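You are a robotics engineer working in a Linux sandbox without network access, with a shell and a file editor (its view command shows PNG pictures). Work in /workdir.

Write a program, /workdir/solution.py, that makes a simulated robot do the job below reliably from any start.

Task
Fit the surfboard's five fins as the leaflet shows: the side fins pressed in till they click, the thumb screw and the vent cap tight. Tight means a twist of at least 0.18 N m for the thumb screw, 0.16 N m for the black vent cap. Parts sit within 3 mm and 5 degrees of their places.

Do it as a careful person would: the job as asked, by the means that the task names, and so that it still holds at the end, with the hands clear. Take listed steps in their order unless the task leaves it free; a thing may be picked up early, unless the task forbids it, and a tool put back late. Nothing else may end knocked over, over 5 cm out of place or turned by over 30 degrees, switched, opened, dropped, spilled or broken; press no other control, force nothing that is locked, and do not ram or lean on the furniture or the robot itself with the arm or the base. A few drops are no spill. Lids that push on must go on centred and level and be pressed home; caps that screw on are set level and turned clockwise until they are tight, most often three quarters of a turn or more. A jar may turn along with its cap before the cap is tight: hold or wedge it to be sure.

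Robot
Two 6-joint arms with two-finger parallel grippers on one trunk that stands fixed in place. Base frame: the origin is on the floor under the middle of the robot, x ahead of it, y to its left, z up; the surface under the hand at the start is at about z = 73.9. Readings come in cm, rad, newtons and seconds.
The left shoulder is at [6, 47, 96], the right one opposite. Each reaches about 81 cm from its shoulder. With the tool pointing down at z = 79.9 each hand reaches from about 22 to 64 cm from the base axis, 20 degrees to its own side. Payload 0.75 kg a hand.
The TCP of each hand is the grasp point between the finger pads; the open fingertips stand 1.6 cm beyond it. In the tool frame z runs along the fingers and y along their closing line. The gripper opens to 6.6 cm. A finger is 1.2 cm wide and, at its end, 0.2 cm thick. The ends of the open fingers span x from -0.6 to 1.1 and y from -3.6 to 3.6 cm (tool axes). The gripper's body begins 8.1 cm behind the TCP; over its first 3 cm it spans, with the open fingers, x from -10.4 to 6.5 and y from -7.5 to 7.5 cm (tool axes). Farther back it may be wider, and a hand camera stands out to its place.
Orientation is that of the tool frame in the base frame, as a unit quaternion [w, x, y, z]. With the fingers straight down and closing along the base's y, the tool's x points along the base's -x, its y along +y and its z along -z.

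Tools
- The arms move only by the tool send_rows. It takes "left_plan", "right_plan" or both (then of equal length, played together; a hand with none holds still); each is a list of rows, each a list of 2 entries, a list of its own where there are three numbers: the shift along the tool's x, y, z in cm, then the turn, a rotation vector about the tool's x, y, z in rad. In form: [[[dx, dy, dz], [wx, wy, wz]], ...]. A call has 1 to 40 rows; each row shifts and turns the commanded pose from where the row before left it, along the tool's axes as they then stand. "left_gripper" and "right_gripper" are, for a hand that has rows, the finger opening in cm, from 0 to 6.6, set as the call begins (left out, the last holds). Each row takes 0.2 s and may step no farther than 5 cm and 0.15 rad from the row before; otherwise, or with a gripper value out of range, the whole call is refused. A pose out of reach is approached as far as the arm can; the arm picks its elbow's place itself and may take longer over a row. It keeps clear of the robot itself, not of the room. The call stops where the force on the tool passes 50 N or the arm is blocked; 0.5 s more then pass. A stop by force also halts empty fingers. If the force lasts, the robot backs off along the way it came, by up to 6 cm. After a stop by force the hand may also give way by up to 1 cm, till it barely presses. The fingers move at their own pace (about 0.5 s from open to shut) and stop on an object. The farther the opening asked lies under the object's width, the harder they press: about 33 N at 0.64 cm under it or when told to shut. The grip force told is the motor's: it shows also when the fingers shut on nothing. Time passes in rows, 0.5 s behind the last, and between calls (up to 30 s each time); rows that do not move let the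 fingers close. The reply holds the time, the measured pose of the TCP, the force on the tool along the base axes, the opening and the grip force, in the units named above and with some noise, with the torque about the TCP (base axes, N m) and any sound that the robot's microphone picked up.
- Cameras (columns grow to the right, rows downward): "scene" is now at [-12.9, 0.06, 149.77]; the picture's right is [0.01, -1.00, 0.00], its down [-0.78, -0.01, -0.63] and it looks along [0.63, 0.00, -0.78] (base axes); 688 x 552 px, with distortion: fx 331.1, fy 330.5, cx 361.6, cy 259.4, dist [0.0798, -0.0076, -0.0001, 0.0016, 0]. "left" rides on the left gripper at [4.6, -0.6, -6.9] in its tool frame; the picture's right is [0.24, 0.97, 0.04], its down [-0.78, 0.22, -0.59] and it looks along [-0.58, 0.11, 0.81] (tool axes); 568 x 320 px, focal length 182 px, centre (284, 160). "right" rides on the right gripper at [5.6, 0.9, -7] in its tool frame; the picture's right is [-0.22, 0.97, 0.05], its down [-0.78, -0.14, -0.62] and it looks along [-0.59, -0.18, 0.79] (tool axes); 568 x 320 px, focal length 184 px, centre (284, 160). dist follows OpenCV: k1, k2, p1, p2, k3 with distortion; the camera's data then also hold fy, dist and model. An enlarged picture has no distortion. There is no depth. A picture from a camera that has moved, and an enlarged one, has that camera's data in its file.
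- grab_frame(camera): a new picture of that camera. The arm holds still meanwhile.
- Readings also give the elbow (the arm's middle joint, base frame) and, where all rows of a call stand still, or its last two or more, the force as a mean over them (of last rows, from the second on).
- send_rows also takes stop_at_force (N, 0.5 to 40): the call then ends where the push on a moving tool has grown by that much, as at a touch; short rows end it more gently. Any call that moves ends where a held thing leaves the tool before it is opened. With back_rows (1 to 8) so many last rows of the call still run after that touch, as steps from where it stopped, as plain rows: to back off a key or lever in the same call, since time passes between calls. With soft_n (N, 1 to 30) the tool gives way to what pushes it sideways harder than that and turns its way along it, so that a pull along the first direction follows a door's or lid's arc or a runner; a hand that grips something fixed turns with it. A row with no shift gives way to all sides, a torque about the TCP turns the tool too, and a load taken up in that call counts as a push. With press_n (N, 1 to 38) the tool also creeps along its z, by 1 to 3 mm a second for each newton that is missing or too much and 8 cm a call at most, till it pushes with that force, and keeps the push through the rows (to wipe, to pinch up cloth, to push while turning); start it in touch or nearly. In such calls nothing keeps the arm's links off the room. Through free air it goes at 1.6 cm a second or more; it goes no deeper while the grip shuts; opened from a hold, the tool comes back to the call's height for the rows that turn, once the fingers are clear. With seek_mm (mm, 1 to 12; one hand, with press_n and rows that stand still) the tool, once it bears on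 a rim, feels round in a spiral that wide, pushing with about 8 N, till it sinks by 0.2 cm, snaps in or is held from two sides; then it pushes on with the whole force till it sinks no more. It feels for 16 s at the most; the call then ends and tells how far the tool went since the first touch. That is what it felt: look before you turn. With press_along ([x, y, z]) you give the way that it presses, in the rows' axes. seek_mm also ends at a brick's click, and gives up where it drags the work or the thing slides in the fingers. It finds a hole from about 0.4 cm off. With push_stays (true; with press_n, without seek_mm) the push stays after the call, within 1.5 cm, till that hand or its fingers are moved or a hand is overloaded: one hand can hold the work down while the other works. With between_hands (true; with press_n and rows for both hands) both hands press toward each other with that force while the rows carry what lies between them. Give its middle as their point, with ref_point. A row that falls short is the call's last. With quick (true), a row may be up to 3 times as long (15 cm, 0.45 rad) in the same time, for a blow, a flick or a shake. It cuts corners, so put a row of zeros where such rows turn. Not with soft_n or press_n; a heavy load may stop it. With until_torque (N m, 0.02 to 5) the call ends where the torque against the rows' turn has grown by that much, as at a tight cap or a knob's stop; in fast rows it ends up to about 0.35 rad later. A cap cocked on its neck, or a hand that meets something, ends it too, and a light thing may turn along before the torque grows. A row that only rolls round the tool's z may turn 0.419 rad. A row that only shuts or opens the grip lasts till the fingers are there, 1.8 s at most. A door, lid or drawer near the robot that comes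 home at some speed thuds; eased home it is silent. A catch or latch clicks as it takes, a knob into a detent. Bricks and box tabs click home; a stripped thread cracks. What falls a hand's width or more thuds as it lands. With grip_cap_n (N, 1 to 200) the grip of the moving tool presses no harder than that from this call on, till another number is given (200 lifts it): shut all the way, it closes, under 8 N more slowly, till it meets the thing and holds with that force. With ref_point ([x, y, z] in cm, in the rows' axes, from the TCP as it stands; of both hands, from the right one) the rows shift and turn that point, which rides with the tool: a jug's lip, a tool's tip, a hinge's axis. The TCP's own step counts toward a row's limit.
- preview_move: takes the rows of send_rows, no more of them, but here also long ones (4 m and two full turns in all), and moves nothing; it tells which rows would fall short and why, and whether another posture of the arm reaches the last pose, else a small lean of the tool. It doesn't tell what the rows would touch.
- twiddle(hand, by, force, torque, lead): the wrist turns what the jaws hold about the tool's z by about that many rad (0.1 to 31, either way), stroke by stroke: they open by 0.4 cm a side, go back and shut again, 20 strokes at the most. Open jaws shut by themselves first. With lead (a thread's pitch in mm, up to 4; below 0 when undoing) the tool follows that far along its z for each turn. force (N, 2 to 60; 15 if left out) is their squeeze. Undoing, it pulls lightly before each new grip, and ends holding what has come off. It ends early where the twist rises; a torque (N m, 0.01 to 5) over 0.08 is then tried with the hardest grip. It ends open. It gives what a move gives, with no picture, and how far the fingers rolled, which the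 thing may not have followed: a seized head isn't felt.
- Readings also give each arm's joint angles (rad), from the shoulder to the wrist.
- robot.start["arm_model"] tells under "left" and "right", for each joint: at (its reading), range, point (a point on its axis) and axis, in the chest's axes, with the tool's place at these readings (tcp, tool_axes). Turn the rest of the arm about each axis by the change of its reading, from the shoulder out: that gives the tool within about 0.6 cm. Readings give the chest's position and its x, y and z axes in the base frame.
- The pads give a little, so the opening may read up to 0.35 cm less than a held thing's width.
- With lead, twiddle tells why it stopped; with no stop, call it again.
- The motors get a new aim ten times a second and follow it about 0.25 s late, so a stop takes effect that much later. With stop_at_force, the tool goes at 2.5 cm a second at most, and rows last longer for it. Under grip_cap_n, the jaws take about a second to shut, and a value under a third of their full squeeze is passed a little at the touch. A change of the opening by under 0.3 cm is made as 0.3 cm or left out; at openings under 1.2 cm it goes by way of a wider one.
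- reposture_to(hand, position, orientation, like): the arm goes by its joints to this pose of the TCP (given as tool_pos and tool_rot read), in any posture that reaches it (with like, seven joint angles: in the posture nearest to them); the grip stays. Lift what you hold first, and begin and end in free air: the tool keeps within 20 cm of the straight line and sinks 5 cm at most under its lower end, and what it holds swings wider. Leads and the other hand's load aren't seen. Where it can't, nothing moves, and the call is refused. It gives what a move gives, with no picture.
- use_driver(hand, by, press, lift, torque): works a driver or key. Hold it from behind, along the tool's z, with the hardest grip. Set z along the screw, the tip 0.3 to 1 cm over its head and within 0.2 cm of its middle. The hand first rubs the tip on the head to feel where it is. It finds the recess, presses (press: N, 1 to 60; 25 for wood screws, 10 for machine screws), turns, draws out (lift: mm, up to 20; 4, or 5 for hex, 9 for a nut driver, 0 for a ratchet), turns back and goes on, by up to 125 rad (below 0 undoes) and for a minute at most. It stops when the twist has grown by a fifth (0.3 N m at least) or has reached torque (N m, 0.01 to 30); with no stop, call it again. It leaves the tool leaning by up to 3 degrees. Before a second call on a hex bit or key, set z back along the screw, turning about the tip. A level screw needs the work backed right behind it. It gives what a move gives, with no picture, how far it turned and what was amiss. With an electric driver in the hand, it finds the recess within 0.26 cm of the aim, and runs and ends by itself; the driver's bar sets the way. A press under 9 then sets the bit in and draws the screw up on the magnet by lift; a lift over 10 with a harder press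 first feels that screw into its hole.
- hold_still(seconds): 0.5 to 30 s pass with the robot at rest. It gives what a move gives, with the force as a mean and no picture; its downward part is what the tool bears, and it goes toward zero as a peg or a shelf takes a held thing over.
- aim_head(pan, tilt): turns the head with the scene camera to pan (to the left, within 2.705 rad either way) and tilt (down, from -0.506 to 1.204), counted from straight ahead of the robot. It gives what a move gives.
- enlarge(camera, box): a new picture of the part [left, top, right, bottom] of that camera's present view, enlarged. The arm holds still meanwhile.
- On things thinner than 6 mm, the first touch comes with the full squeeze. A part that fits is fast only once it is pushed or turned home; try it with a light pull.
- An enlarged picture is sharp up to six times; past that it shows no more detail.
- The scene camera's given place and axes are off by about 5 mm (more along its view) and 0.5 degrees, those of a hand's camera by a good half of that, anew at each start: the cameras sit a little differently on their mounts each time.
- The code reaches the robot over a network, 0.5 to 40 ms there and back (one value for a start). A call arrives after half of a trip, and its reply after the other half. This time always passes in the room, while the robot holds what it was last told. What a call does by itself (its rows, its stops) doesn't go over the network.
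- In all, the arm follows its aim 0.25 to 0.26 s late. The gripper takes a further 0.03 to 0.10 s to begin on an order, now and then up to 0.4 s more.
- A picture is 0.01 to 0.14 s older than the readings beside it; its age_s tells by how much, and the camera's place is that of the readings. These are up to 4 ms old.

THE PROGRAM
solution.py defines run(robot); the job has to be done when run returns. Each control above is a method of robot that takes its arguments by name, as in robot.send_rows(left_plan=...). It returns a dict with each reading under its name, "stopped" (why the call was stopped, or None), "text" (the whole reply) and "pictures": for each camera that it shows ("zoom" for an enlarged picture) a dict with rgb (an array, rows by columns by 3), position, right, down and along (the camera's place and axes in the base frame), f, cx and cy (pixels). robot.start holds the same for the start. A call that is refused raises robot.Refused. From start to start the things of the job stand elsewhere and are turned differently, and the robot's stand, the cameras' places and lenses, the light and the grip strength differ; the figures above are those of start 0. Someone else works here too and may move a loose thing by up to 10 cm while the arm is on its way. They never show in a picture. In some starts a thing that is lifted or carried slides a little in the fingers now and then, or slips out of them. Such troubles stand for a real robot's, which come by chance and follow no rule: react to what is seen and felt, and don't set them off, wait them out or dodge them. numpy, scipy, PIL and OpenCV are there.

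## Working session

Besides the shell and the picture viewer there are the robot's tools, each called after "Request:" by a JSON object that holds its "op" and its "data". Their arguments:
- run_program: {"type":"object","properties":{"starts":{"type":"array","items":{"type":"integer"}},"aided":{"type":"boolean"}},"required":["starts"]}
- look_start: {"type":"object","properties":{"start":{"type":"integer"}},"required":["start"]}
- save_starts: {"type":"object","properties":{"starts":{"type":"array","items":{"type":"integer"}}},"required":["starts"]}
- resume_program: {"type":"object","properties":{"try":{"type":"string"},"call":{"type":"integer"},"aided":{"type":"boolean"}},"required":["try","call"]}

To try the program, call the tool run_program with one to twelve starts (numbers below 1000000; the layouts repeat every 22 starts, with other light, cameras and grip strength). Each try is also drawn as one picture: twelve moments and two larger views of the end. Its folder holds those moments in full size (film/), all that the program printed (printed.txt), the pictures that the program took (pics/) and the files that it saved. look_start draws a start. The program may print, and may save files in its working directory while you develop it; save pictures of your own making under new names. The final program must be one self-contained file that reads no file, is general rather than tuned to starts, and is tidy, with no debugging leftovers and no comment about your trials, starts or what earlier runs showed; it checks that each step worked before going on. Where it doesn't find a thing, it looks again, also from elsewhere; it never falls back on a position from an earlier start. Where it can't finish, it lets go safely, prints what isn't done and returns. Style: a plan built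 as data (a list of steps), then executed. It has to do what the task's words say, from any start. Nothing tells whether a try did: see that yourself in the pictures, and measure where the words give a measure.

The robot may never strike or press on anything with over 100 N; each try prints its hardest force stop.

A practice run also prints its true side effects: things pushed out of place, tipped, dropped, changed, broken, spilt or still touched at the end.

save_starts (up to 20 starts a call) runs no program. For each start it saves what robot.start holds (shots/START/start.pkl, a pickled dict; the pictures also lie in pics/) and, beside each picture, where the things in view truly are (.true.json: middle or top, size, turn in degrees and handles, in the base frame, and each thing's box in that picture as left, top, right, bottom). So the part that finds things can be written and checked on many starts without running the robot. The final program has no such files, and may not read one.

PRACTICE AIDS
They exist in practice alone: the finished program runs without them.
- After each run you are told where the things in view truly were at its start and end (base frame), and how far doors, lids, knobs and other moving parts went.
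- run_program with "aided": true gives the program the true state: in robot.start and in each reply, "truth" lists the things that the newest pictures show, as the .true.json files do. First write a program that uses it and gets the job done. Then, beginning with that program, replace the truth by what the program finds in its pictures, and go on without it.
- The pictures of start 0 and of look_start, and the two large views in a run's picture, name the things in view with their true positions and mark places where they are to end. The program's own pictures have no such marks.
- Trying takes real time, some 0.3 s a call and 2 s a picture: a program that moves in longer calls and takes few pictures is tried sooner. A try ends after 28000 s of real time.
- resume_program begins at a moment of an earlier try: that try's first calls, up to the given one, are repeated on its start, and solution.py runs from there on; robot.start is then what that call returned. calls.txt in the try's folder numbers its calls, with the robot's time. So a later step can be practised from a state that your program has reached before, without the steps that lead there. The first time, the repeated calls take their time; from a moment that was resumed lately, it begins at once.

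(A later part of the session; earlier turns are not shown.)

```bash
cd /workdir && cat src/40_rig.py && diff src_051/60_knobs.py src/60_knobs.py | head -220
```

```text
# ---------------------------------------------------------------- calibration

BENCH_HEIGHT = 73.9


class Rig:
    """Both arms and the head camera, calibrated against the boxes of the strapped-down board."""

    # Stations from which a hand looks at the board: the place from the centre box, yaw, lean, side.
    STATIONS = {
        "left": [((-8, 12, 19), 180, 0, 0), ((-3, 15, 18), 130, 10, 0), ((0, 17, 17), 90, 0, 0),
                 ((-6, 14, 17), 180, 5, -30), ((-3, 12, 15), -130, 20, 0), ((-2, 14, 18), -90, 15, 0),
                 ((2, 18, 14), -90, 55, 0), ((6, 18, 13), -90, 35, -15), ((-7, 14, 11), -90, 35, 0)],
        "right": [((-15, -21, 22), -135, 0, 0), ((-11, -17, 21), -90, -10, 0), ((-9, -18, 23), 180, 0, 25),
                  ((-8, -16, 24), 135, 45, 15), ((-6, -13, 25), 90, 75, 0), ((-3, -12, 22), 90, 55, 0),
                  ((-7, -14, 24), 80, 62, -15)]}

    def __init__(self, robot):
        self.link = Link(robot)
        self.left, self.right = Arm(self.link, "left"), Arm(self.link, "right")
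        self.arms = {"left": self.left, "right": self.right}
        self.views = {side: Picture(side, robot.start["pictures"][side]) for side in self.arms}
        self.told_eyes = {side: arm.eye for side, arm in self.arms.items()}
        self.size, self.board, self.head = 1., None, None
        self.sightings, self.errors = [], np.zeros(47)
        self.carried = None     # the part that a hand is taking somewhere
        self.fitted = {}        # the fins' shapes, by the box that they stand in

    def look(self, camera, points=None, most=6.):
        """A picture, enlarged round the points if any, with the camera's calibrated pose."""
        pose = self.head if camera == "scene" else self.arms[camera].pose() @ self.arms[camera].eye
        self.views[camera].pose = pose
        picture = self.link.picture(camera, None if points is None else self.views[camera].box_round(points, most))
        picture.pose = pose
        return picture

    def without_hands(self, picture):
        """The picture with the grippers' fingers blanked; for the head camera, all their parts."""
        for side, arm in self.arms.items():
            for loft in gripper_lofts(arm.reading("width"))[:4 if side == picture.camera else None]:
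                if picture.camera in ("scene", side):
                    picture.hide(carry(arm.pose(), corners(loft)))
        return picture

    def landmarks(self):
        return [Body(Boxes(self.size), self.board), *(Body(shape, self.seat(box)) for box, shape in self.fitted.items())]

    def locate(self, arm):
        """Correct the pose of the hand that carries a part over the board by what its camera shows of that."""
        arm.local = np.zeros(6)
        hand, picture, fits = arm.pose(), self.without_hands(self.look(arm.side)), []
        part = carry(self.carried.pose, self.carried.shape.points)
        picture.hide(np.r_[part + .1 * hand[:3, 1], part - .1 * hand[:3, 1]])
        for aside, reaches in ((0, (1.5, 1, .6)), (0, (.5,)), (.4, (.5,)), (-.4, (.5,))):
            picture.pose, marks = hand @ frame(place=aside * Y) @ arm.eye, self.landmarks()
            fit_outlines([picture], marks, (*reaches, .3, .15), {arm.side: (.25, .01)})
            fits.append((sum(mark.seen[arm.side] * len(mark.shape.points) for mark in marks), picture.pose))
        arm.local = gap(hand, max(fits, key=lambda fit: fit[0])[1] @ inv(arm.eye))

    def measure(self, body, where, arm=None, reaches=(.8, .5, .3, .15), least=.42, guesses=(), pictures=()):
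        """Fit the body to pictures of the head and the arm, new ones if none are given; give its pose and correct the arm's.

        If it fits badly where it is expected, the guesses are tried as its poses too."""
        if not pictures:
            points = carry(body.pose, body.shape.points)
            pictures = [self.look("scene", np.r_[points + 1.5, points - 1.5])]
            if arm:
                pictures.append(self.without_hands(self.look(arm.side)))
        eye, fits = pictures[-1].pose, []
        for guess in (body.pose, *guesses):
            body.pose, body.expected, pictures[-1].pose = guess, guess, eye
            fit_outlines(pictures, [body, *self.landmarks()], reaches, arm and {arm.side: (.15, .004)})
            shares = list(body.seen.values())
            score = np.mean(shares) + .1 * (not fits)
            fits.append((score, max(shares), body.pose, pictures[-1].pose))
            if min(score, max(shares)) > body.shape.SURE:
                break
        _, seen, pose, eye = max(fits, key=lambda fit: fit[0])
        if seen < least:
            raise Missing(f"the {body.shape.title} is not to be seen {where}")
        if arm:
            arm.local = arm.local + gap(arm.pose(), eye @ inv(arm.eye))
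        return pose

    def park(self, arm):
        """Take the hand up and out of the head camera's view of the work."""
        arm.travel(hand_pose(arm.shoulder + [24, 6, 12], 180), BENCH_HEIGHT + 29)

    def peer(self, arm, place):
        """Hold the hand high up so that its camera looks at the place."""
        way = (place - arm.shoulder)[:2]
        slant = np.clip(1.2 * (norm(way) - 38), 0, 42)
        sight = hand_pose(np.r_[place[:2], self.bench + 6], np.degrees(np.arctan2(-way[1], -way[0])), -slant)
        arm.move(arm.reachable(backed(sight, 24 / np.cos(rad(slant))) @ frame(turn(rad(10) * Y))), grip=6.6)

    def surveys(self, points):
        """A picture of the points from the head and, if more is asked for, one from the right hand."""
        yield self.without_hands(self.look("scene", points))
        self.peer(self.right, points.mean(0))
        picture = self.without_hands(self.look("right"))
        self.park(self.right)
        yield picture

    def other(self, arm):
        return self.left if arm is self.right else self.right

    def draw_back(self):
        """Take each hand that carries nothing off the work."""
        if self.carried and not self.carried.is_in(self.carried.arm):
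            self.carried.put(self.carried.pose)
            self.carried = None
        for arm in self.arms.values():
            arm.relax()
            if not self.carried or self.carried.arm is not arm:
                if arm.reading("width") > .3:
                    arm.grip(min(6.6, arm.reading("width") + 1.3))
                arm.move(arm.reachable(backed(arm.pose(), 5), 0), 1.)
                self.park(arm)

    def find_board(self):
        for arm in self.arms.values():
            self.park(arm)
        for pan, tilt in ((.1, .85), (.4, .8), (-.2, .8)):
            self.link.act("aim_head", pan=pan, tilt=tilt)
            view = self.views["scene"] = self.link.picture("scene")
            self.head = view.told
            self.size, self.board = self.search_board(view)
            boxes = Boxes(self.size)
            picture = self.look("scene", carry(self.board, 1.15 * boxes.points + X))
            board = Body(boxes, self.board, (2, 2, 4, .01, .01, .1))
            fit_outlines([picture], [board], (1, .7, .4, .2))
            if board.seen["scene"] > .6:
                self.sight("scene", [picture], board.pose)
                self.first_board, self.first_size = self.board, self.size
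                return self.adjust()
        raise Trouble("the board's fin boxes are not to be seen")

    @staticmethod
    def search_board(view, cell=.35):
        """Match the boxes' pattern against the dark marks in a view from above."""
        plan = grid((15, -25), (90, 80), BENCH_HEIGHT + Boxes.HEIGHT, cell)
        green = np.nan_to_num(sample(view.rgb, view.project(plan))[..., 1])
        dark = cv2.morphologyEx(green, cv2.MORPH_BLACKHAT, np.ones((13, 13)))
        span = np.arange(-66, 67) * cell
        offsets = np.stack(np.broadcast_arrays(span[:, None], span, 0.), -1)
        best = (-1,)
        for size, yaw in itertools.product(np.arange(.86, 1.15, .025), rad(np.arange(-120, -59, 2))):
            spots = offsets @ turn(Z * yaw) / size - 9 * X
            pattern = sum((abs(spots[..., 0] - x) < length / 2) & (abs(spots[..., 1] - y) < width / 2)
                          for x, y, length, width in Boxes.PLACES.values())
            _, score, _, (column, row) = cv2.minMaxLoc(
                cv2.matchTemplate(dark, pattern.astype(np.float32), cv2.TM_CCOEFF_NORMED))
            if score > best[0]:
                best = score, size, upright(plan[row + 66, column + 66], yaw) @ frame(place=9 * size * X)
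        return best[1:]

    def sight(self, camera, pictures, board_pose):
        """Note where the pictures put their camera against the board, if they show enough of it."""
        board = Body(Boxes(self.size), board_pose)
        fit_outlines(pictures, [board], (1, .8, .5), {camera: (1, .05)})
        eye = fit_outlines(pictures, [board], (.4, .25, .12), {camera: (3, .1)})[camera]
        if board.seen[camera] < .3:
            return False
        pose = inv(board_pose) @ eye.pose
        pose[:3, 3] /= self.size
        doubt = eye.doubt + np.diag(np.repeat([.04, .002], 3) ** 2) * (camera in self.arms)
        joints = self.arms[camera].joints() if camera in self.arms else None
        self.sightings.append((camera, joints, pose, np.linalg.cholesky(inv(doubt)).T))
        return True

    def adjust(self):
        """Fit the board's pose and size and the errors of cameras and joints to all sightings."""
        per_arm = np.r_[.015, .015, .015, .05, .05, .05, 1e-5, .001, .002, .015, .015, 1e-5, [.2] * 3, [.003] * 3]
        spread = np.r_[5, 5, 5, .2, .1, .3, .3, .5, [.005] * 3, per_arm, per_arm]

        def take(errors):
            values = errors * spread
            self.board = nudged(self.first_board, np.r_[values[:3], 0, 0, values[3]])
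            self.size = self.first_size * (1 + values[4])
            self.head = self.views["scene"].told @ nudged(frame(), values[5:11])
            for (side, arm), own in zip(self.arms.items(), values[11:].reshape(2, 3, 6)):
                arm.offset, arm.flex, arm.eye = own[0], own[1], nudged(self.told_eyes[side], own[2])

        def misfit(errors):
            take(errors)
            misses = [errors, [(self.bench - BENCH_HEIGHT) / .8]]
            for camera, joints, pose, weights in self.sightings:
                arm = self.arms.get(camera)
                expected = arm.forward(joints + arm.hidden(joints)) @ arm.eye if arm else self.head
                miss = weights @ gap(expected, self.board @ frame(pose[:3, :3], pose[:3, 3] * self.size))
                misses.append(miss / (1 + miss @ miss / 25) ** .3)
            return np.concatenate(misses)

        self.errors = least_squares(misfit, self.errors, ftol=1e-4, max_nfev=25).x
        take(self.errors)

    @property
    def bench(self):
        return self.board[2, 3] - Boxes.HEIGHT * self.size

    def seat(self, name):
        """The pose of a box's mouth."""
        return self.board @ frame(place=self.size * np.r_[Boxes.PLACES[name][:2], 0])

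    def over_board(self, points, margin=0.):
        """Which points lie over or under the board, widened by the margin."""
        x, y, _ = carry(inv(self.board), points).T
        return abs(y) - margin < self.size * np.interp((x - margin) / self.size, *np.transpose(Boxes.HALF_WIDTHS), right=-99)

    def ground(self, points, margin=0.):
        """The height of the board or the bench at each of the points."""
        return np.where(self.over_board(points, margin), self.board[2, 3], self.bench)

    def room(self, arm, hand, opening, obstacles, short=1):
        """The least distance (cm) from things and from the joints' ends as the hand comes that near the pose."""
        hands = [backed(hand, back) for back in (short, 3.5, 6)]
        points = np.concatenate([carry(each, gripper_points(opening)) for each in hands])
        heights = points[:, 2] - self.ground(points, .5)
        return min(30 * arm.leeway(hand, hands[-1]), heights.min(), *(clearance(each, opening, obstacles) for each in hands))

    def calibrate(self, side):
        """Look at the board from several stations and learn how the arm's readings are off."""
        arm, count = self.arms[side], 0
        for place, *angles in self.STATIONS[side]:
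            pose = arm.reachable(hand_pose(self.board[:3, 3] + place, *angles), .1)
            if arm.leeway(pose) < .05:
                continue
            arm.move(pose, grip=6.6)
            if self.sight_board(arm):
                count += 1
                if count in (1, 3):
                    self.adjust()
        if count < 4:
            raise Trouble(f"the {side} hand's camera does not find the board")
        self.adjust()
        self.park(arm)

    def sight_board(self, arm):
        boxes, picture = Boxes(self.size), self.without_hands(self.look(arm.side))
        swings = rad(list(itertools.product(np.arange(-11, 11.1, 1), np.arange(-11, 11.1, 1), np.arange(-8, 9, 2))))
        turned = np.tile(np.eye(4), (len(swings), 1, 1))
        turned[:, :3, :3] = turn(swings)
        best = turned[boxes.contrast(picture, turned @ inv(picture.pose) @ self.board).argmax()]
        seeming = carry(picture.pose @ best @ inv(picture.pose) @ self.board, 1.1 * boxes.points + X)
        pictures, box = [picture], picture.box_round(seeming)
        if box[2] - box[0] < .6 * picture.size[0]:
            pictures.append(self.without_hands(self.look(arm.side, seeming)))
        for each in pictures:
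            each.pose = each.pose @ inv(best)
        return self.sight(arm.side, pictures, self.board)


15a16
>         self.before = {}        # the head's picture from before each knob was taken
135,136c136,137
<     def hand_at(place, yaw, hold=HOLD):
<         return hand_pose(place, yaw) @ frame(place=-hold)
---
>     def hand_at(place, yaw, hold=HOLD, lean=0):
>         return hand_pose(place, yaw, lean) @ frame(place=-hold)
138,139c139,140
<     def best_yaw(self, place, rise):
<         """For the left hand round a knob there: clear of the fins, with both cameras' views apart."""
---
>     def best_turn(self, place, grip, rise):
>         """A knob's upright pose there, turned so that the left hand is clear of the fins and both cameras' views lie apart."""
144,145c145,146
<         def merit(yaw):
<             hands = self.hand_at(place, yaw), self.hand_at(place + rise * Z, yaw)
---
>         def merit(pose):
>             hands = pose @ grip, shifted(pose, rise * Z) @ grip
148c149
<                     + .3 * min(clearance(hand, 3, sight) for hand in hands) + .6 * min(apart, .8))
---
>                     + .3 * min(2, *(clearance(hand, 3, sight) for hand in hands)) + .6 * min(apart, .8))
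150c151
<         return max(range(0, 360, 10), key=merit)
---
>         return max((upright(place, rad(yaw)) for yaw in range(0, 360, 10)), key=merit)
152,158c153,203
<     def see_stored(self, knob, arm=None):
<         """Correct the pose of a knob that stands in the holder or, having slipped, on it beside its hole."""
<         shape, seat = self.stored(knob.shape.name)
<         shifts = grid((-1.2, -1.2), (1.2, 1.2), shape.depth - shape.stored, .6).reshape(-1, 3)
<         beside = [shifted(self.block.pose @ seat, by) for by in shifts]
<         body = Body(shape, knob.pose, (.4, .4, .05, .01, .01, .001))
<         knob.put(self.rig.measure(body, "in its holder", arm, (.6, .4, .25, .15), .65, beside))
---
>     def surfaces(self):
>         """Points all over the bench, the board and the holders, as far as the left hand reaches."""
>         points = grid((24, -8), (64, 50), 0, .25).reshape(-1, 3)
>         points[:, 2] = self.rig.ground(points)
>         for top, half in ((self.fins.holder, FinWork.HOLDER_HALF), (self.block.pose, (Block.LENGTH / 2, Block.WIDTH / 2))):
>             under = (abs(carry(inv(top), points)[:, :2]) / self.rig.size < half).all(1)
>             points[:, 2] = np.maximum(points[:, 2], under * top[2, 3])
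>         return points
> 
>     def find_knob(self, name):
>         """A knob is in the holder, unless the head's picture has changed since it was taken: then it is where that has."""
>         rig, (shape, seat), places = self.rig, self.stored(name), self.surfaces()
>         picture = rig.look("scene", places * (1, 1, 0) + rig.board[2, 3] * Z)
>         change = picture.rgb - self.before.setdefault(name, picture).rgb
>         changed = blurred(norm(blurred(change, 1), axis=2) > 15, 4)
>         likely = {tilt: places[sample(changed, picture.project(places + shape.resting(tilt)[:3, 3])) > .5]
>                   for tilt in (0, 30, 55, 92, 180)}
>         spots = np.concatenate(list(likely.values()))
>         if not len(spots):
>             return Part(rig, shape, self.block.pose @ seat)
>         rig.peer(rig.left, spots.mean(0))
>         pictures = [rig.without_hands(rig.look(camera, np.r_[spots - 3, spots + 4])) for camera in ("scene", "left")]
>         shape, guesses = LooseKnob(name, rig.size), [frame(place=self.rim_of(name) + (shape.depth - shape.entry) * Z)]
>         for tilt, some in likely.items():
>             rest, turns = shape.resting(tilt), turn(rad(np.arange(0, 360, 20 if tilt % 180 else 360))[:, None] * Z)
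>             if len(some):
>                 guesses += [pose @ rest for _, pose in search([(shape, rest)], pictures[:1], some, turns, .2)]
>         body = Body(shape, self.block.pose @ seat, (.3, .15))
>         return Part(rig, shape, rig.measure(body, "where it fell", rig.left, (.6, .4, .25, .15), .55, guesses, pictures))
> 
>     def grip_on(self, knob):
>         """The left hand's pose in the knob's frame: as nearly from its top as there is room for."""
>         place, straight = knob.pose[:3, 3], self.hand_at(0 * X, 0)
>         if not isinstance(knob.shape, LooseKnob):
>             return inv(knob.pose) @ self.best_turn(place, straight, 2) @ straight
>         ground = self.surfaces()[::3]
>         others = [carry(self.block.pose @ seat, shape.points) for shape, seat in self.parts() if shape.name != knob.shape.name]
>         obstacles = np.vstack([self.fins.obstacles(), ground[norm(ground - place, axis=1) < 6], *others])
>         best = .05, None
>         for lean, yaw in itertools.product(sorted(range(-170, 181, 10), key=abs), range(0, 360, 15)):
>             grip, worth = self.hand_at(-.45 * (abs(lean) > 110) * Z, yaw, lean=lean), 1 - abs(lean) / 250
>             if worth > best[0]:
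>                 room = self.rig.room(self.rig.left, knob.pose @ grip, knob.shape.thick + 1.6, obstacles, .5)
>                 best = max(best, (worth * min(1, 2 * room - .6), grip), key=lambda choice: choice[0])
>         if best[1] is None:
>             raise Trouble(f"the {knob.shape.title} lies out of reach")
>         return best[1]
> 
>     def see_knob(self, knob, arm=None):
>         body = Body(knob.shape, knob.pose, knob.shape.SPREAD)
>         knob.put(self.rig.measure(body, "where it was", arm, (.6, .4, .25, .15), .5))
162d206
<         shape, seat = self.stored(name)
164c208
<         knob = Part(rig, shape, self.block.pose @ seat)
---
>         knob = self.find_knob(name)
166,171c210,215
<             self.see_stored(knob)
<         yaw = self.best_yaw(knob.pose[:3, 3], 2)
<         arm.travel(self.hand_at(knob.pose[:3, 3] + 3 * Z, yaw), rig.board[2, 3] + 17, shape.thick + 1.6)
<         for height in (1.5, 0, 0):
<             self.see_stored(knob, arm)
<             arm.move(self.hand_at(knob.pose[:3, 3] + height * Z, yaw), .5, within=.07)
---
>             self.see_knob(knob)
>         grip = self.grip_on(knob)
>         arm.travel(backed(knob.pose @ grip, 3), rig.board[2, 3] + 17, knob.shape.thick + 1.6)
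>         for back in (1.5, 0, 0):
>             self.see_knob(knob, arm)
>             arm.move(backed(knob.pose @ grip, back), .5, within=.07)
176a221,232
>     def lay_down(self, knob):
>         """Lay the knob on the board, as nearly upright and with its top as near the left shoulder as there is room for."""
>         rig, obstacles = self.rig, np.r_[self.fins.obstacles(), self.fins.clutter]
>         spot, angles = carry(rig.board, rig.size * np.array([-12, -7, 0])), rad(np.arange(0, 360, 20))
> 
>         def merit(pose):
>             room = rig.room(rig.left, knob.hand_for(pose), knob.shape.thick + 2, obstacles, .5)
>             return min(.8, room) + pose[:3, 2] @ (.3 * Z + .1 * unit(rig.left.shoulder - spot))
> 
>         knob.set_down(max((upright(spot, yaw) @ knob.shape.resting(tilt) @ upright(0 * X, spin)
>                            for tilt in (55, 92, 180) for yaw in angles for spin in angles), key=merit))
> 
183,185c239
<         place = self.rim_of(shape.name) + shape.depth * Z
<         mouth = upright(place, yaw_of(self.hand_at(place, self.best_yaw(place, -1)) @ knob.seat))
<         self.height, self.felt = place[2] - shape.entry, []
---
>         mouth = self.best_turn(self.rim_of(shape.name) + shape.depth * Z, inv(knob.seat), -1)
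198,209c252,259
<         """Bring the knob from the holder and stand it in its hole, unless it has already slipped into that."""
<         try:
<             knob = self.rig.carried or self.pick(name)
<         except Missing:
<             if self.height is None:
<                 raise
<             self.rig.park(self.rig.left)
<             self.see_set(Knob(name, self.rig.size))
<         else:
<             self.set_in(knob)
<             self.height = knob.pose[2, 3]
<             knob.release(knob.shape.thick + 1.3)
---
>         """Bring the knob from the holder, or from where it has fallen, and stand it in its hole."""
>         knob = self.rig.carried or self.pick(name)
>         if tilt_of(knob.seat) < rad(145):
>             self.lay_down(knob)
>             raise Trouble(f"the {knob.shape.title} has to be taken anew from its top")
>         self.set_in(knob)
>         self.height, self.felt = knob.pose[2, 3], []
>         knob.release(knob.shape.thick + 1.3)
248,249c298,300
<         if norm(arm.pose()[:3, 3] - place) > 3:
<             arm.travel(self.hand_at(place + 1.5 * Z, self.best_yaw(place, 1)), rig.board[2, 3] + 19, shape.thick + 1.3)
---
>         if norm(arm.pose()[:3, 3] - place) > 3 or tilt_of(arm.pose()) < rad(172):
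>             grip = self.hand_at(0 * X, 0)
>             arm.travel(backed(self.best_turn(place, grip, 1) @ grip, 1.5), rig.board[2, 3] + 19, shape.thick + 1.3)
```

```bash
cd /workdir && grep -v "^sink" runs/052_start2/out.txt | cut -c1-230 | head -90
```

```text
STEP #0 find the board
STEP #7 calibrate the left arm
STEP #31 calibrate the right arm
STEP #53 find the screw holder
STEP #55 set the red centre fin in
take #71 red right [-4.94 0.09 10.15][ 179.7 54.9 -179.8] 0.72
drawn 0.00
held #79 red slid [ 0.09 -0.01 0.12][-0.2 -0.1 -0.1] local [ 0.02 -0.08 0. ] 1 [0.85 0.68] [0.85 0.68]
held #85 red slid [-0.02 0.02 0.02][-0.2 0. -0.1] local [ 0.01 -0.06 0.01] 1 [0.77 0.54] [0.77 0.54]
take #88 red left [-3.47 -0.08 5.18][ 0.1 -35.1 179.9] 0.72
held #96 red slid [-0.05 -0.02 -0.02][-0.2 0.1 -0.1] local None 1 [0.85] [0.85]
held #101 red slid [-0.03 -0.03 0.02][-0.4 -0. -0.1] local None 1 [0.86] [0.86]
#116 f 0 [ 0.08 0.13 -0.06][-0.1 -0.1 0.2] F [-1 1 -1]
#117 f 0 [ 0.06 -0.02 -0.35][ 0.1 -0.1 0.2] F [-3 2 -1]
#118 f 0 [-0.03 0.02 -0.79][ 0.2 -0.1 0.1] F [ 2 -1 0]
#119 f 0 [-0.04 0.02 -1.02][0.2 0.1 0.1] F [0 0 0]
#120 f 0 [ 0. 0.01 -1.35][ 0.2 -0.1 0.2] F [ 1 -1 0]
#121 f 0 [-0.02 -0.03 -1.5 ][-0.2 0.2 0.3] F [-5 2 2]
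#122 f 0 [ 0.04 -0.02 -1.51][-0.2 0.1 0.3] F [-1 2 9]
held #124 red slid [-0. -0.02 -0.01][-0.1 -0.3 -0.2] local None 41 [0.57] [0.57]
in centre tilt 0.00
#127 f 5 [ 0.03 -0.04 -1.45][-0.1 0.3 0.3] F [-6 2 8]
STEP #131 seat the red centre fin
final centre [0.1 0. 0.11][1.4 0.3 0.4] False
STEP #134 bring the screw holder within reach
plan 1.25 [-3.04 -0.21 0.15][180. 48. 173.] [ 5.7 -8.07 2.28]
take #150 screw holder right [-1.84 -0.23 2.24][-172.2 -47.8 169.2] 4.79
held #157 screw holder slid [-0.02 0.13 0.08][-2.7 1.5 0.3] local [ 0.11 -0.07 0.02] 41 [0.64 0.62] [0.64 0.62]
#161 f 0 [0.12 0.04 0.66][ 0.2 -0.1 -0.3] F [-2 -3 -1]
#162 f 2.50 [-0.11 -0.11 0.11][-0.2 0.3 0.3] F [-2 -3 0]
#163 f 2.50 [-0.04 -0.04 0.07][-0. -0.2 0.3] F [ 1 -1 4]
#164 f 5.00 [-0. 0.02 0.07][ 0.6 -0.1 0. ] F [-2 -3 12]
STEP #170 set the thumb screw in
FOUND #172 Knob [ 8.49 -8.05 3.37] tilt 0.00 [(array([ 0.22, -0.51, -0.02]), 0)]
GRIP swing 0.01 lean 0.00
take #201 screw left [0.15 0.16 1.16][-51.7 -0.1 179.7] 2.20
TROUBLE #205 DROP knob ['insert', '_kp']
FOUND #218 LooseKnob [ 8.31 -8.04 3.42] tilt 1.43 [(array([ 0.21, -0.52, 0.04]), 0)]
GRIP swing 0.00 lean 1.24
take #244 screw left [0.25 0.03 1.2 ][ 45.1 -0.1 180. ] 2.19
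held #253 screw slid [ 0. -0.06 0.31][-0.4 -0.4 -0.3] local [ 0.07 -0.08 0.04] 41 [0.6 0.44] [0.6 0.44]
#264 f 0 [ 0.08 -0.06 0.04][0. 0. 0.1] F [-4 1 4]
#265 f 0 [ 0.15 -0.08 0.04][-0.2 -0.1 0. ] F [ 1 -1 6]
#266 f 0 [-0.16 0.07 0.17][0.3 0.5 0. ] F [ 3 -1 -3]
#270 f 0 [-0.02 0.01] [-0.11 -0.03 -0.01][-0.1 -0.1 -0.1] F [ 1 -1 2]
#271 f 0 [-0.02 0.01] [-0.05 0.04 -0.25][ 0. 0.1 -0.1] F [-4 2 0]
#272 f 0 [-0.02 0.01] [ 0.05 0.09 -0.54][ 0.2 -0.1 -0.1] F [0 2 0]
#273 f 0 [-0.02 0.01] [ 0.05 0.02 -0.66][ 0.2 -0.1 0. ] F [ 2 -1 4]
#274 f 0 [-0.02 0.01] [ 0.06 0.02 -0.67][ 0.2 -0.1 0. ] F [0 0 8]
#275 f 0 [ 0.06 0.02 -0.68][ 0.2 -0.1 0. ] F [ 0 1 10]
STEP #277 tighten the thumb screw
take #285 screw left [ 0.2 -0. 1.33][ -42. -0.2 -179.9] 2.17
stroke 5.72 [ 0.21 -0.04 1.29] h 2.01
take #307 screw left [ 0.27 -0.06 1.3 ][ -41.5 0.1 -180. ] 2.17
stroke 5.72 [ 0.3 -0.09 1.27] h 1.93
take #325 screw left [ 0.2 -0. 1.33][ -41.1 -0.1 -179.9] 2.16
stroke 5.73 [ 0.2 -0.05 1.3 ] h 1.87
take #338 screw left [ 0.26 -0.03 1.22][ -41.3 0.1 -179.9] 2.19
stroke 5.72 [ 0.25 -0.11 1.15] h 1.79
take #356 screw left [ 0.3 -0.03 1.29][ -41.6 -0.1 -179.9] 2.17
stroke 5.71 [ 0.31 -0.05 1.27] h 1.73
take #372 screw left [ 0.19 -0.01 1.3 ][ -41.3 -0.2 -179.9] 2.17
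stroke 5.72 [ 0.18 -0.05 1.27] h 1.66
take #388 screw left [ 0.18 -0.02 1.18][ -41.5 -0. -179.8] 2.18
stroke 5.72 [ 0.22 -0.05 1.16] h 1.59
take #406 screw left [0.21 0.02 1.35][ -41.6 -0.1 -180. ] 2.16
#409 send_rows ['stopped in row 14 (left hand): the torque grew by the amount asked; the commanded pose is now the measured one']
stroke 5.71 [0.17 0.03 1.32] h 1.53 9 9 7 11 10 9 7 11 5 9 11 12 11 10 13 14 11 14 12 12 11 14 12 15 14 11 16 15 11 18 12 17 17 14 16 17 13
take #462 screw left [ 0.35 -0.03 0.64][-40.9 0.4 180. ] 2.21
stroke 1.03 [0.54 0.04 0.79] h 1.47 18 12 16 22 14 13 21 17 22 22 20 20 20 21 18 23 22 20 25 17 22 24 19 19 24 19 20 19 27 26 20 27 16 20 22 25 24 23 21 23 19 20 21 19 20 16 22 20 24 22 25 22 18 27 24 18 22 22
take #534 screw left [ 0.18 -0.01 0.76][-41.4 -0.1 179.9] 2.20
stroke 1.40 [0.26 0.07 0.98] h 1.47 18 17 20 22 20 17 16 17 16 12 15 16 16 21 19 25 14 20 17 23 20 18 19 16 14 10 13 15 15 22 26 20 22 24 21 22 13 16 7 10 11 17 18 24 25 20 20 20 20 18 11 11 14 13 19 16 21 20 21 21
take #604 screw left [0.22 0.02 0.85][ -41.5 -0.1 -179.9] 2.20
stroke 0.67 [0.47 0.03 0.89] h 1.46 18 22 17 18 23 19 26 24 20 24 23 26 23 21 17 15 12 8 18 17 18 19 24 19 28 22 21 18 11 18 11
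take #650 screw left [0.5 0. 0.86][ -41.8 -0.1 -180. ] 2.19
stroke 0.85 [0.73 0.03 0.98] h 1.46 11 17 17 27 24 23 25 21 24 25 25 15 18 18 13 20 17 20 22 18 22 26 24 21 23 22 21 17 15 20 14 20 18 13 18 23 23 27 21 25
take #706 screw left [ 0.13 -0. 0.96][ -41.8 -0.2 -179.9] 2.20
stroke 1.10 [0.35 0.03 1.06] h 1.46 13 8 16 21 18 23 25 28 19 27 24 18 19 13 18 10 16 20 21 22 21 23 24 22 19 14 22 16 12 11 17 18 18 20 21 21 21 21 23 24 19 22 19 15 13 15 12 20 17
take #771 screw left [ 0.48 -0.04 0.87][ -41.2 0. -180. ] 2.20
stroke 1.23 [0.66 0.02 1.07] h 1.46 17 16 17 11 16 11 14 21 23 22 22 25 22 23 27 23 21 20 13 16 20 10 17 21 22 23 26 17 24 15 22 13 12 15 18 16 19 22 22 17 24 29 20 21 13 13 10 12 20 16 24 23 27
take #839 screw left [0.34 0.01 0.65][-41.7 0.3 179.9] 2.20
stroke 0.95 [0.48 0.06 0.85] h 1.46 22 22 28 23 17 20 24 25 24 26 26 33 25 25 15 18 18 15 11 10 16 17 19 18 19 12 6 10 10 10 10 10 14 16 18 19 16 19
take #895 screw left [ 0.54 -0.03 0.89][ -41.7 0. -179.9] 2.19
stroke 0.71 [0.63 0.02 1.12] h 1.46 11 13 9 8 6 5 12 8 15 16 16 18 17 12 11 9 6 3 9 4 13 13 13 12 10 17 13 15 16 10 8
take #935 screw left [0.27 0.02 0.82][-41.4 0. 179.9] 2.19
stroke 1.04 [0.31 0.02 1.07] h 1.46 15 14 7 8 5 7 4 7 10 10 17 14 16 10 12 10 11 11 8 7 7 5 12 6 15 14 12 15 13 10 13 12 8 5 3 3 3 13 11 11 10 13 14 9 11 14 11 9 11 9
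take #995 screw left [0.54 0.03 0.77][-41. -0. 179.9] 2.19
stroke 0.73 [0.74 0.05 0.94] h 1.46 18 15 16 12 15 10 12 9 7 8 11 14 13 13 14 14 16 17 11 15 16 9 10 4 7 8 10 15 10 11 16 16 15 15 12 10 7
take #1041 screw left [ 0.28 -0. 0.75][-41.2 0.1 179.9] 2.20
stroke 0.88 [0.49 0.07 0.9 ] h 1.46 14 15 13 17 7 12 11 6 12 9 10 13 16 18 15 17 12 17 16 15 8 9 7 12 11 13 9 12 15 15 15 16 12 14 15 14 11 11 11 11 6 6 9 6 13
```

```bash
cd /workdir && grep -v "^sink" runs/052_start2/out.txt | cut -c1-200 | sed -n '91,160p'; ls runs/052_start2; cat dev/q1.py
```

```text
take #1098 screw left [ 0.56 -0.03 0.78][-41.4 -0. 180. ] 2.20
stroke 0.57 [0.75 0.01 0.94] h 1.46 20 12 11 13 13 6 10 11 12 12 16 16 18 16 16 13 15 15 12 6 11 9 9 8 12
take #1139 screw left [0.13 0.02 0.97][ -41.6 -0.1 -179.8] 2.19
stroke 1.28 [0.03 0.05 1.16] h 1.45 13 13 10 7 9 7 8 7 9 6 9 7 12 18 16 10 12 14 14 6 10 4 3 4 11 16 12 12 10 14 10 15 10 3 5 5 2 14 8 14 14 18 11 15 14 11 12 11 8 -2 7 11 11 14 12 14 17 13 15 14
take #1215 screw left [ 0.39 -0.01 0.94][ -42.3 -0.4 -179.7] 2.19
stroke 0.83 [0.4 0.04 1.19] h 1.46 11 15 9 4 7 -2 5 10 11 15 12 14 14 12 16 13 10 14 8 6 12 6 4 8 14 8 15 12 16 10 16 7 14 8 8 2 4 3
take #1263 screw left [0.24 0.01 0.81][ -41.5 -0. -179.9] 2.20
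stroke 0.93 [0.4 0.06 1.03] h 1.46 18 16 15 14 11 6 11 3 13 9 8 12 17 18 15 13 15 14 12 14 3 8 6 6 10 16 15 10 17 7 12 10 6 8 5 6 9 7 15 10 13
take #1316 screw left [ 0.57 -0.01 0.73][-41.4 -0. 179.7] 2.19
stroke 0.60 [0.71 0.03 0.96] h 1.46 21 16 18 13 11 8 5 11 7 14 14 18 15 16 15 11 10 12 7 11 5 5 11 14 10
TROUBLE #1345 the thumb screw does not come tight ['g', 'tighten']
take #1369 screw left [0.41 0.01 0.72][-40.9 0.6 179.9] 2.20
stroke 0.92 [ 0.43 -0.03 0.96] h 1.44 16 16 15 16 10 9 16 7 7 9 8 15 8 9 14 17 9 10 12 17 8 12 10 8 7 7 11 10 14 16 10 11 12 14 11 12 11 6 7 6 6 8 10 10
take #1428 screw left [ 0.46 -0.04 0.71][-41.3 -0.2 179.8] 2.20
stroke 0.80 [ 0.56 -0.02 0.95] h 1.43 22 16 17 18 10 11 2 8 14 12 16 20 11 19 16 18 16 11 9 12 3 2 18 9 21 17 17 15 11 6 7 6
take #1474 screw left [0.15 0.01 1.09][ -40.8 -0.2 -179.8] 2.19
stroke 1.47 [ 0.1 -0.02 1.28] h 1.44 22 16 12 12 12 0 5 10 16 12 20 17 17 17 11 13 10 11 3 6 13 11 11 12 19 11 17 14 13 7 5 0 9 11 13 19 11 13 13 11 9 7 6 8 7 9 12 12 13 12 16 16 11 13 17 7 8 4 4 8
take #1544 screw left [0.52 0.03 0.79][ -40.6 -0.2 -179.7] 2.20
stroke 0.95 [0.59 0.01 1.06] h 1.46 14 17 18 12 17 15 12 6 2 11 9 10 13 18 13 18 14 16 14 11 14 12 8 14 3 5 13 11 12 19 14 13 12 11 10 8 9 4 8 11 11 14
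take #1598 screw left [0.2 0. 0.82][ -41.3 -0.2 -179.9] 2.19
stroke 1.19 [0.29 0. 1.08] h 1.45 18 15 16 16 12 10 9 2 4 10 14 14 14 16 14 14 13 17 13 12 8 9 9 6 10 10 14 11 15 11 14 16 9 12 6 9 4 5 5 10 11 11 15 15 12 14 11 8 12 10 6 7 7 2 5 9
take #1668 screw left [0.58 0.02 0.69][ -40.5 -0.1 -179.9] 2.20
stroke 0.70 [ 0.82 -0.03 0.75] h 1.45 17 14 17 17 12 14 14 11 10 9 10 11 12 13 13 15 17 18 16 15 19 16 16 9 8 11 14 8 17 10 15 12 21 15 17 17 18
take #1717 screw left [ 0.26 -0. 0.88][ -41.1 -0.2 -180. ] 2.20
stroke 0.73 [ 0.5 -0.04 0.94] h 1.45 12 14 8 12 5 10 10 12 10 15 13 15 18 15 15 13 9 11 9 8 5 5 6 15 10 12 14 14 17 15 12 6
take #1762 screw left [0.55 0.01 0.78][-41. 0.3 179.8] 2.20
stroke 0.66 [0.61 0.01 1.02] h 1.45 14 17 20 15 9 11 8 8 8 11 13 15 9 15 16 13 13 11 8 12 6 8 5 8 8 13 13 10 12 11
take #1806 screw left [-0.04 0.03 1.09][ -40.6 -0.3 -180. ] 2.19
stroke 1.21 [-0.1 0.02 1.38] h 1.45 20 15 17 14 11 7 7 8 3 12 11 22 14 21 17 16 15 9 5 6 9 11 17 16 15 17 12 17 13 14 8 7 1 8 10 10 16 13 17 14 16 17 15 14 11 14 4 -3 0 9 8
take #1870 screw left [0.56 0.01 0.86][-40.9 0.3 179.8] 2.20
stroke 0.61 [ 0.69 -0.02 1.08] h 1.46 18 12 18 16 13 9 8 9 1 9 8 13 10 15 14 13 11 11 10 9 4 4 2 4 14 10 13
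take #1911 screw left [0.23 0. 0.64][-41.1 0.4 179.7] 2.21
stroke 1.23 [ 0.28 -0.05 0.87] h 1.46 16 19 17 17 14 16 10 9 13 9 13 17 15 20 14 16 14 20 15 18 17 11 11 9 10 9 15 18 14 16 17 19 19 18 16 16 18 14 13 7 10 7 10 14 16 18 15 18 16 11 13 18 15 11 9 9 4 
take #1985 screw left [0.49 0.02 0.79][ -40.7 0.2 -179.8] 2.20
stroke 1.27 [ 0.56 -0.01 1.02] h 1.44 17 13 15 14 13 16 11 8 9 6 11 14 11 12 16 12 14 13 25 19 21 20 21 13 16 10 16 19 14 19 23 24 26 23 24 18 20 18 15 13 17 15 18 18 21 21 21 19 18 18 18 7 14 12 13 1
take #2054 screw left [0.22 0.03 0.83][ -40.6 -0.2 -180. ] 2.20
stroke 0.38 [ 0.2 -0.02 0.83] h 1.45 23 25 22 21 24 22 19 17 16 12 13 17 16 22 26 27 22 17 24
TIGHT [(array([-0.53, 0.52, 0.2 ]), 0)]
STEP #2079 set the vent cap in
FOUND #2081 Knob [ 2.57 -8.16 3.03] tilt 0.00 [(array([ 0.23, -0.49, -0.01]), 0)]
GRIP swing -0.02 lean 0.00
take #2110 vent left [0.21 0.08 1.12][-51.7 -0.1 179.8] 2.46
TROUBLE #2115 DROP knob ['insert', '_kp']
FOUND #2128 LooseKnob [-6.98 -9.66 0.75] tilt 178.19 [(array([ 0.43, -0.47, 0.07]), 180)]
GRIP swing -120.00 lean 58.45
take #2156 vent left [-0.13 -0.16 1.56][178.9 59.7 -1.1] 2.48
#2161 f 0 [-0.09 -0.06 1.43][0. 0.2 0.2] F [1 0 2]
#2162 f 0 [-0.09 -0.05 1.03][-0.1 0.2 0.1] F [ 1 -1 2]
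#2163 f 0 [ 0.04 -0.09 0.43][-0.1 0. 0.2] F [1 0 0]
#2164 f 0 [ 0.02 -0.09 -0.02][-0.2 -0.2 0.1] F [0 0 3]
#2165 f 0 [ 0.02 -0.08 -0.04][-0.2 -0.2 -0. ] F [0 0 8]
TROUBLE #2167 the vent cap has to be taken anew from its top ['insert']
FOUND #2182 LooseKnob [-11.22 -6.6 1.32] tilt 90.47 [(array([ 0.58, -0.47, -0.04]), 93)]
GRIP swing -30.00 lean 60.76
take #2209 vent left [0.32 0.01 1.29][-180. -30.2 -179.9] 2.45
held #2222 vent slid [-0.02 -0.01 0.02][ 0. 0. -0.] local [-0.06 0.04 0.04] 41 [0.71 0.45] [0.69 0.52]
#2235 f 0 [ 0.03 0.08 -0.28][-0.3 -0.1 -0.4] F [-7 0 0]
#2236 f 0 [ 0.04 0.06 -0.53][-0.1 -0.1 -0.1] F [ 0 -1 1]
#2237 f 0 [-0. 0.06 -0.62][-0.3 0. -0.5] F [-2 0 3]
#2238 f 0 [ 0. 0.06 -0.62][-0.3 0. -0.5] F [-1 1 5]
#2239 f 2.50 [ 0.05 0.07 -0.63][-0.3 -0.1 -0.4] F [ 4 2 14]
STEP #2241 tighten the vent cap
take #2254 vent left [ 0.31 -0.02 1.25][-25.7 0.1 180. ] 2.44
stroke 5.73 [ 0.26 -0.01 1.15] h 1.13
take #2272 vent left [0.2 0. 1.15][-26.1 -0. 179.9] 2.46
stroke 5.72 [ 0.16 -0.01 1.01] h 1.00
take #2285 vent left [0.22 0.02 1.24][ -25.4 -0.1 -180. ] 2.45
stroke 5.72 [0.23 0.01 1.1 ] h 0.87
take #2301 vent left [ 0.31 -0. 1.26][ -25.4 0.3 -179.9] 2.45
#2303 send_rows ['stopped in row 4 (left hand): the torque grew by the amount asked; the commanded pose is now the measured one']
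calls.txt
film
film.png
log.pkl
out.txt
pics
printed.txt
solution.py
from ld import *
import glob,re,sys
for d in sorted(sum((glob.glob('/workdir/runs/%s_start*'%a) for a in sys.argv[1:]),[])):
    t=open(d+'/out.txt').read(); L=None; o=d.split('/')[-1]
    for name,title in (('screw','tighten the thumb'),('vent','tighten the vent')):
        if title not in t: continue
        s=t.split(title)[1].split('STEP')[0]
        takes=re.findall(r'take #(\d+)',s)
        if not takes: continue
        L=L or pickle.load(open(d+'/log.pkl','rb'))
        r=L['log'][int(takes[-1])-1][2]
        felt=[int(x) for l in s.split('\n') if l.startswith('stroke') for x in l.split(' h ')[1].split()[1:]]
        o+=' | %s w %.2f ff %.1f strokes %d n %d last50 %.0f'%(name,r['left_width'],r['left_finger_force'],len(takes),len(felt),np.mean(felt[-50:]))
    print(o)
```

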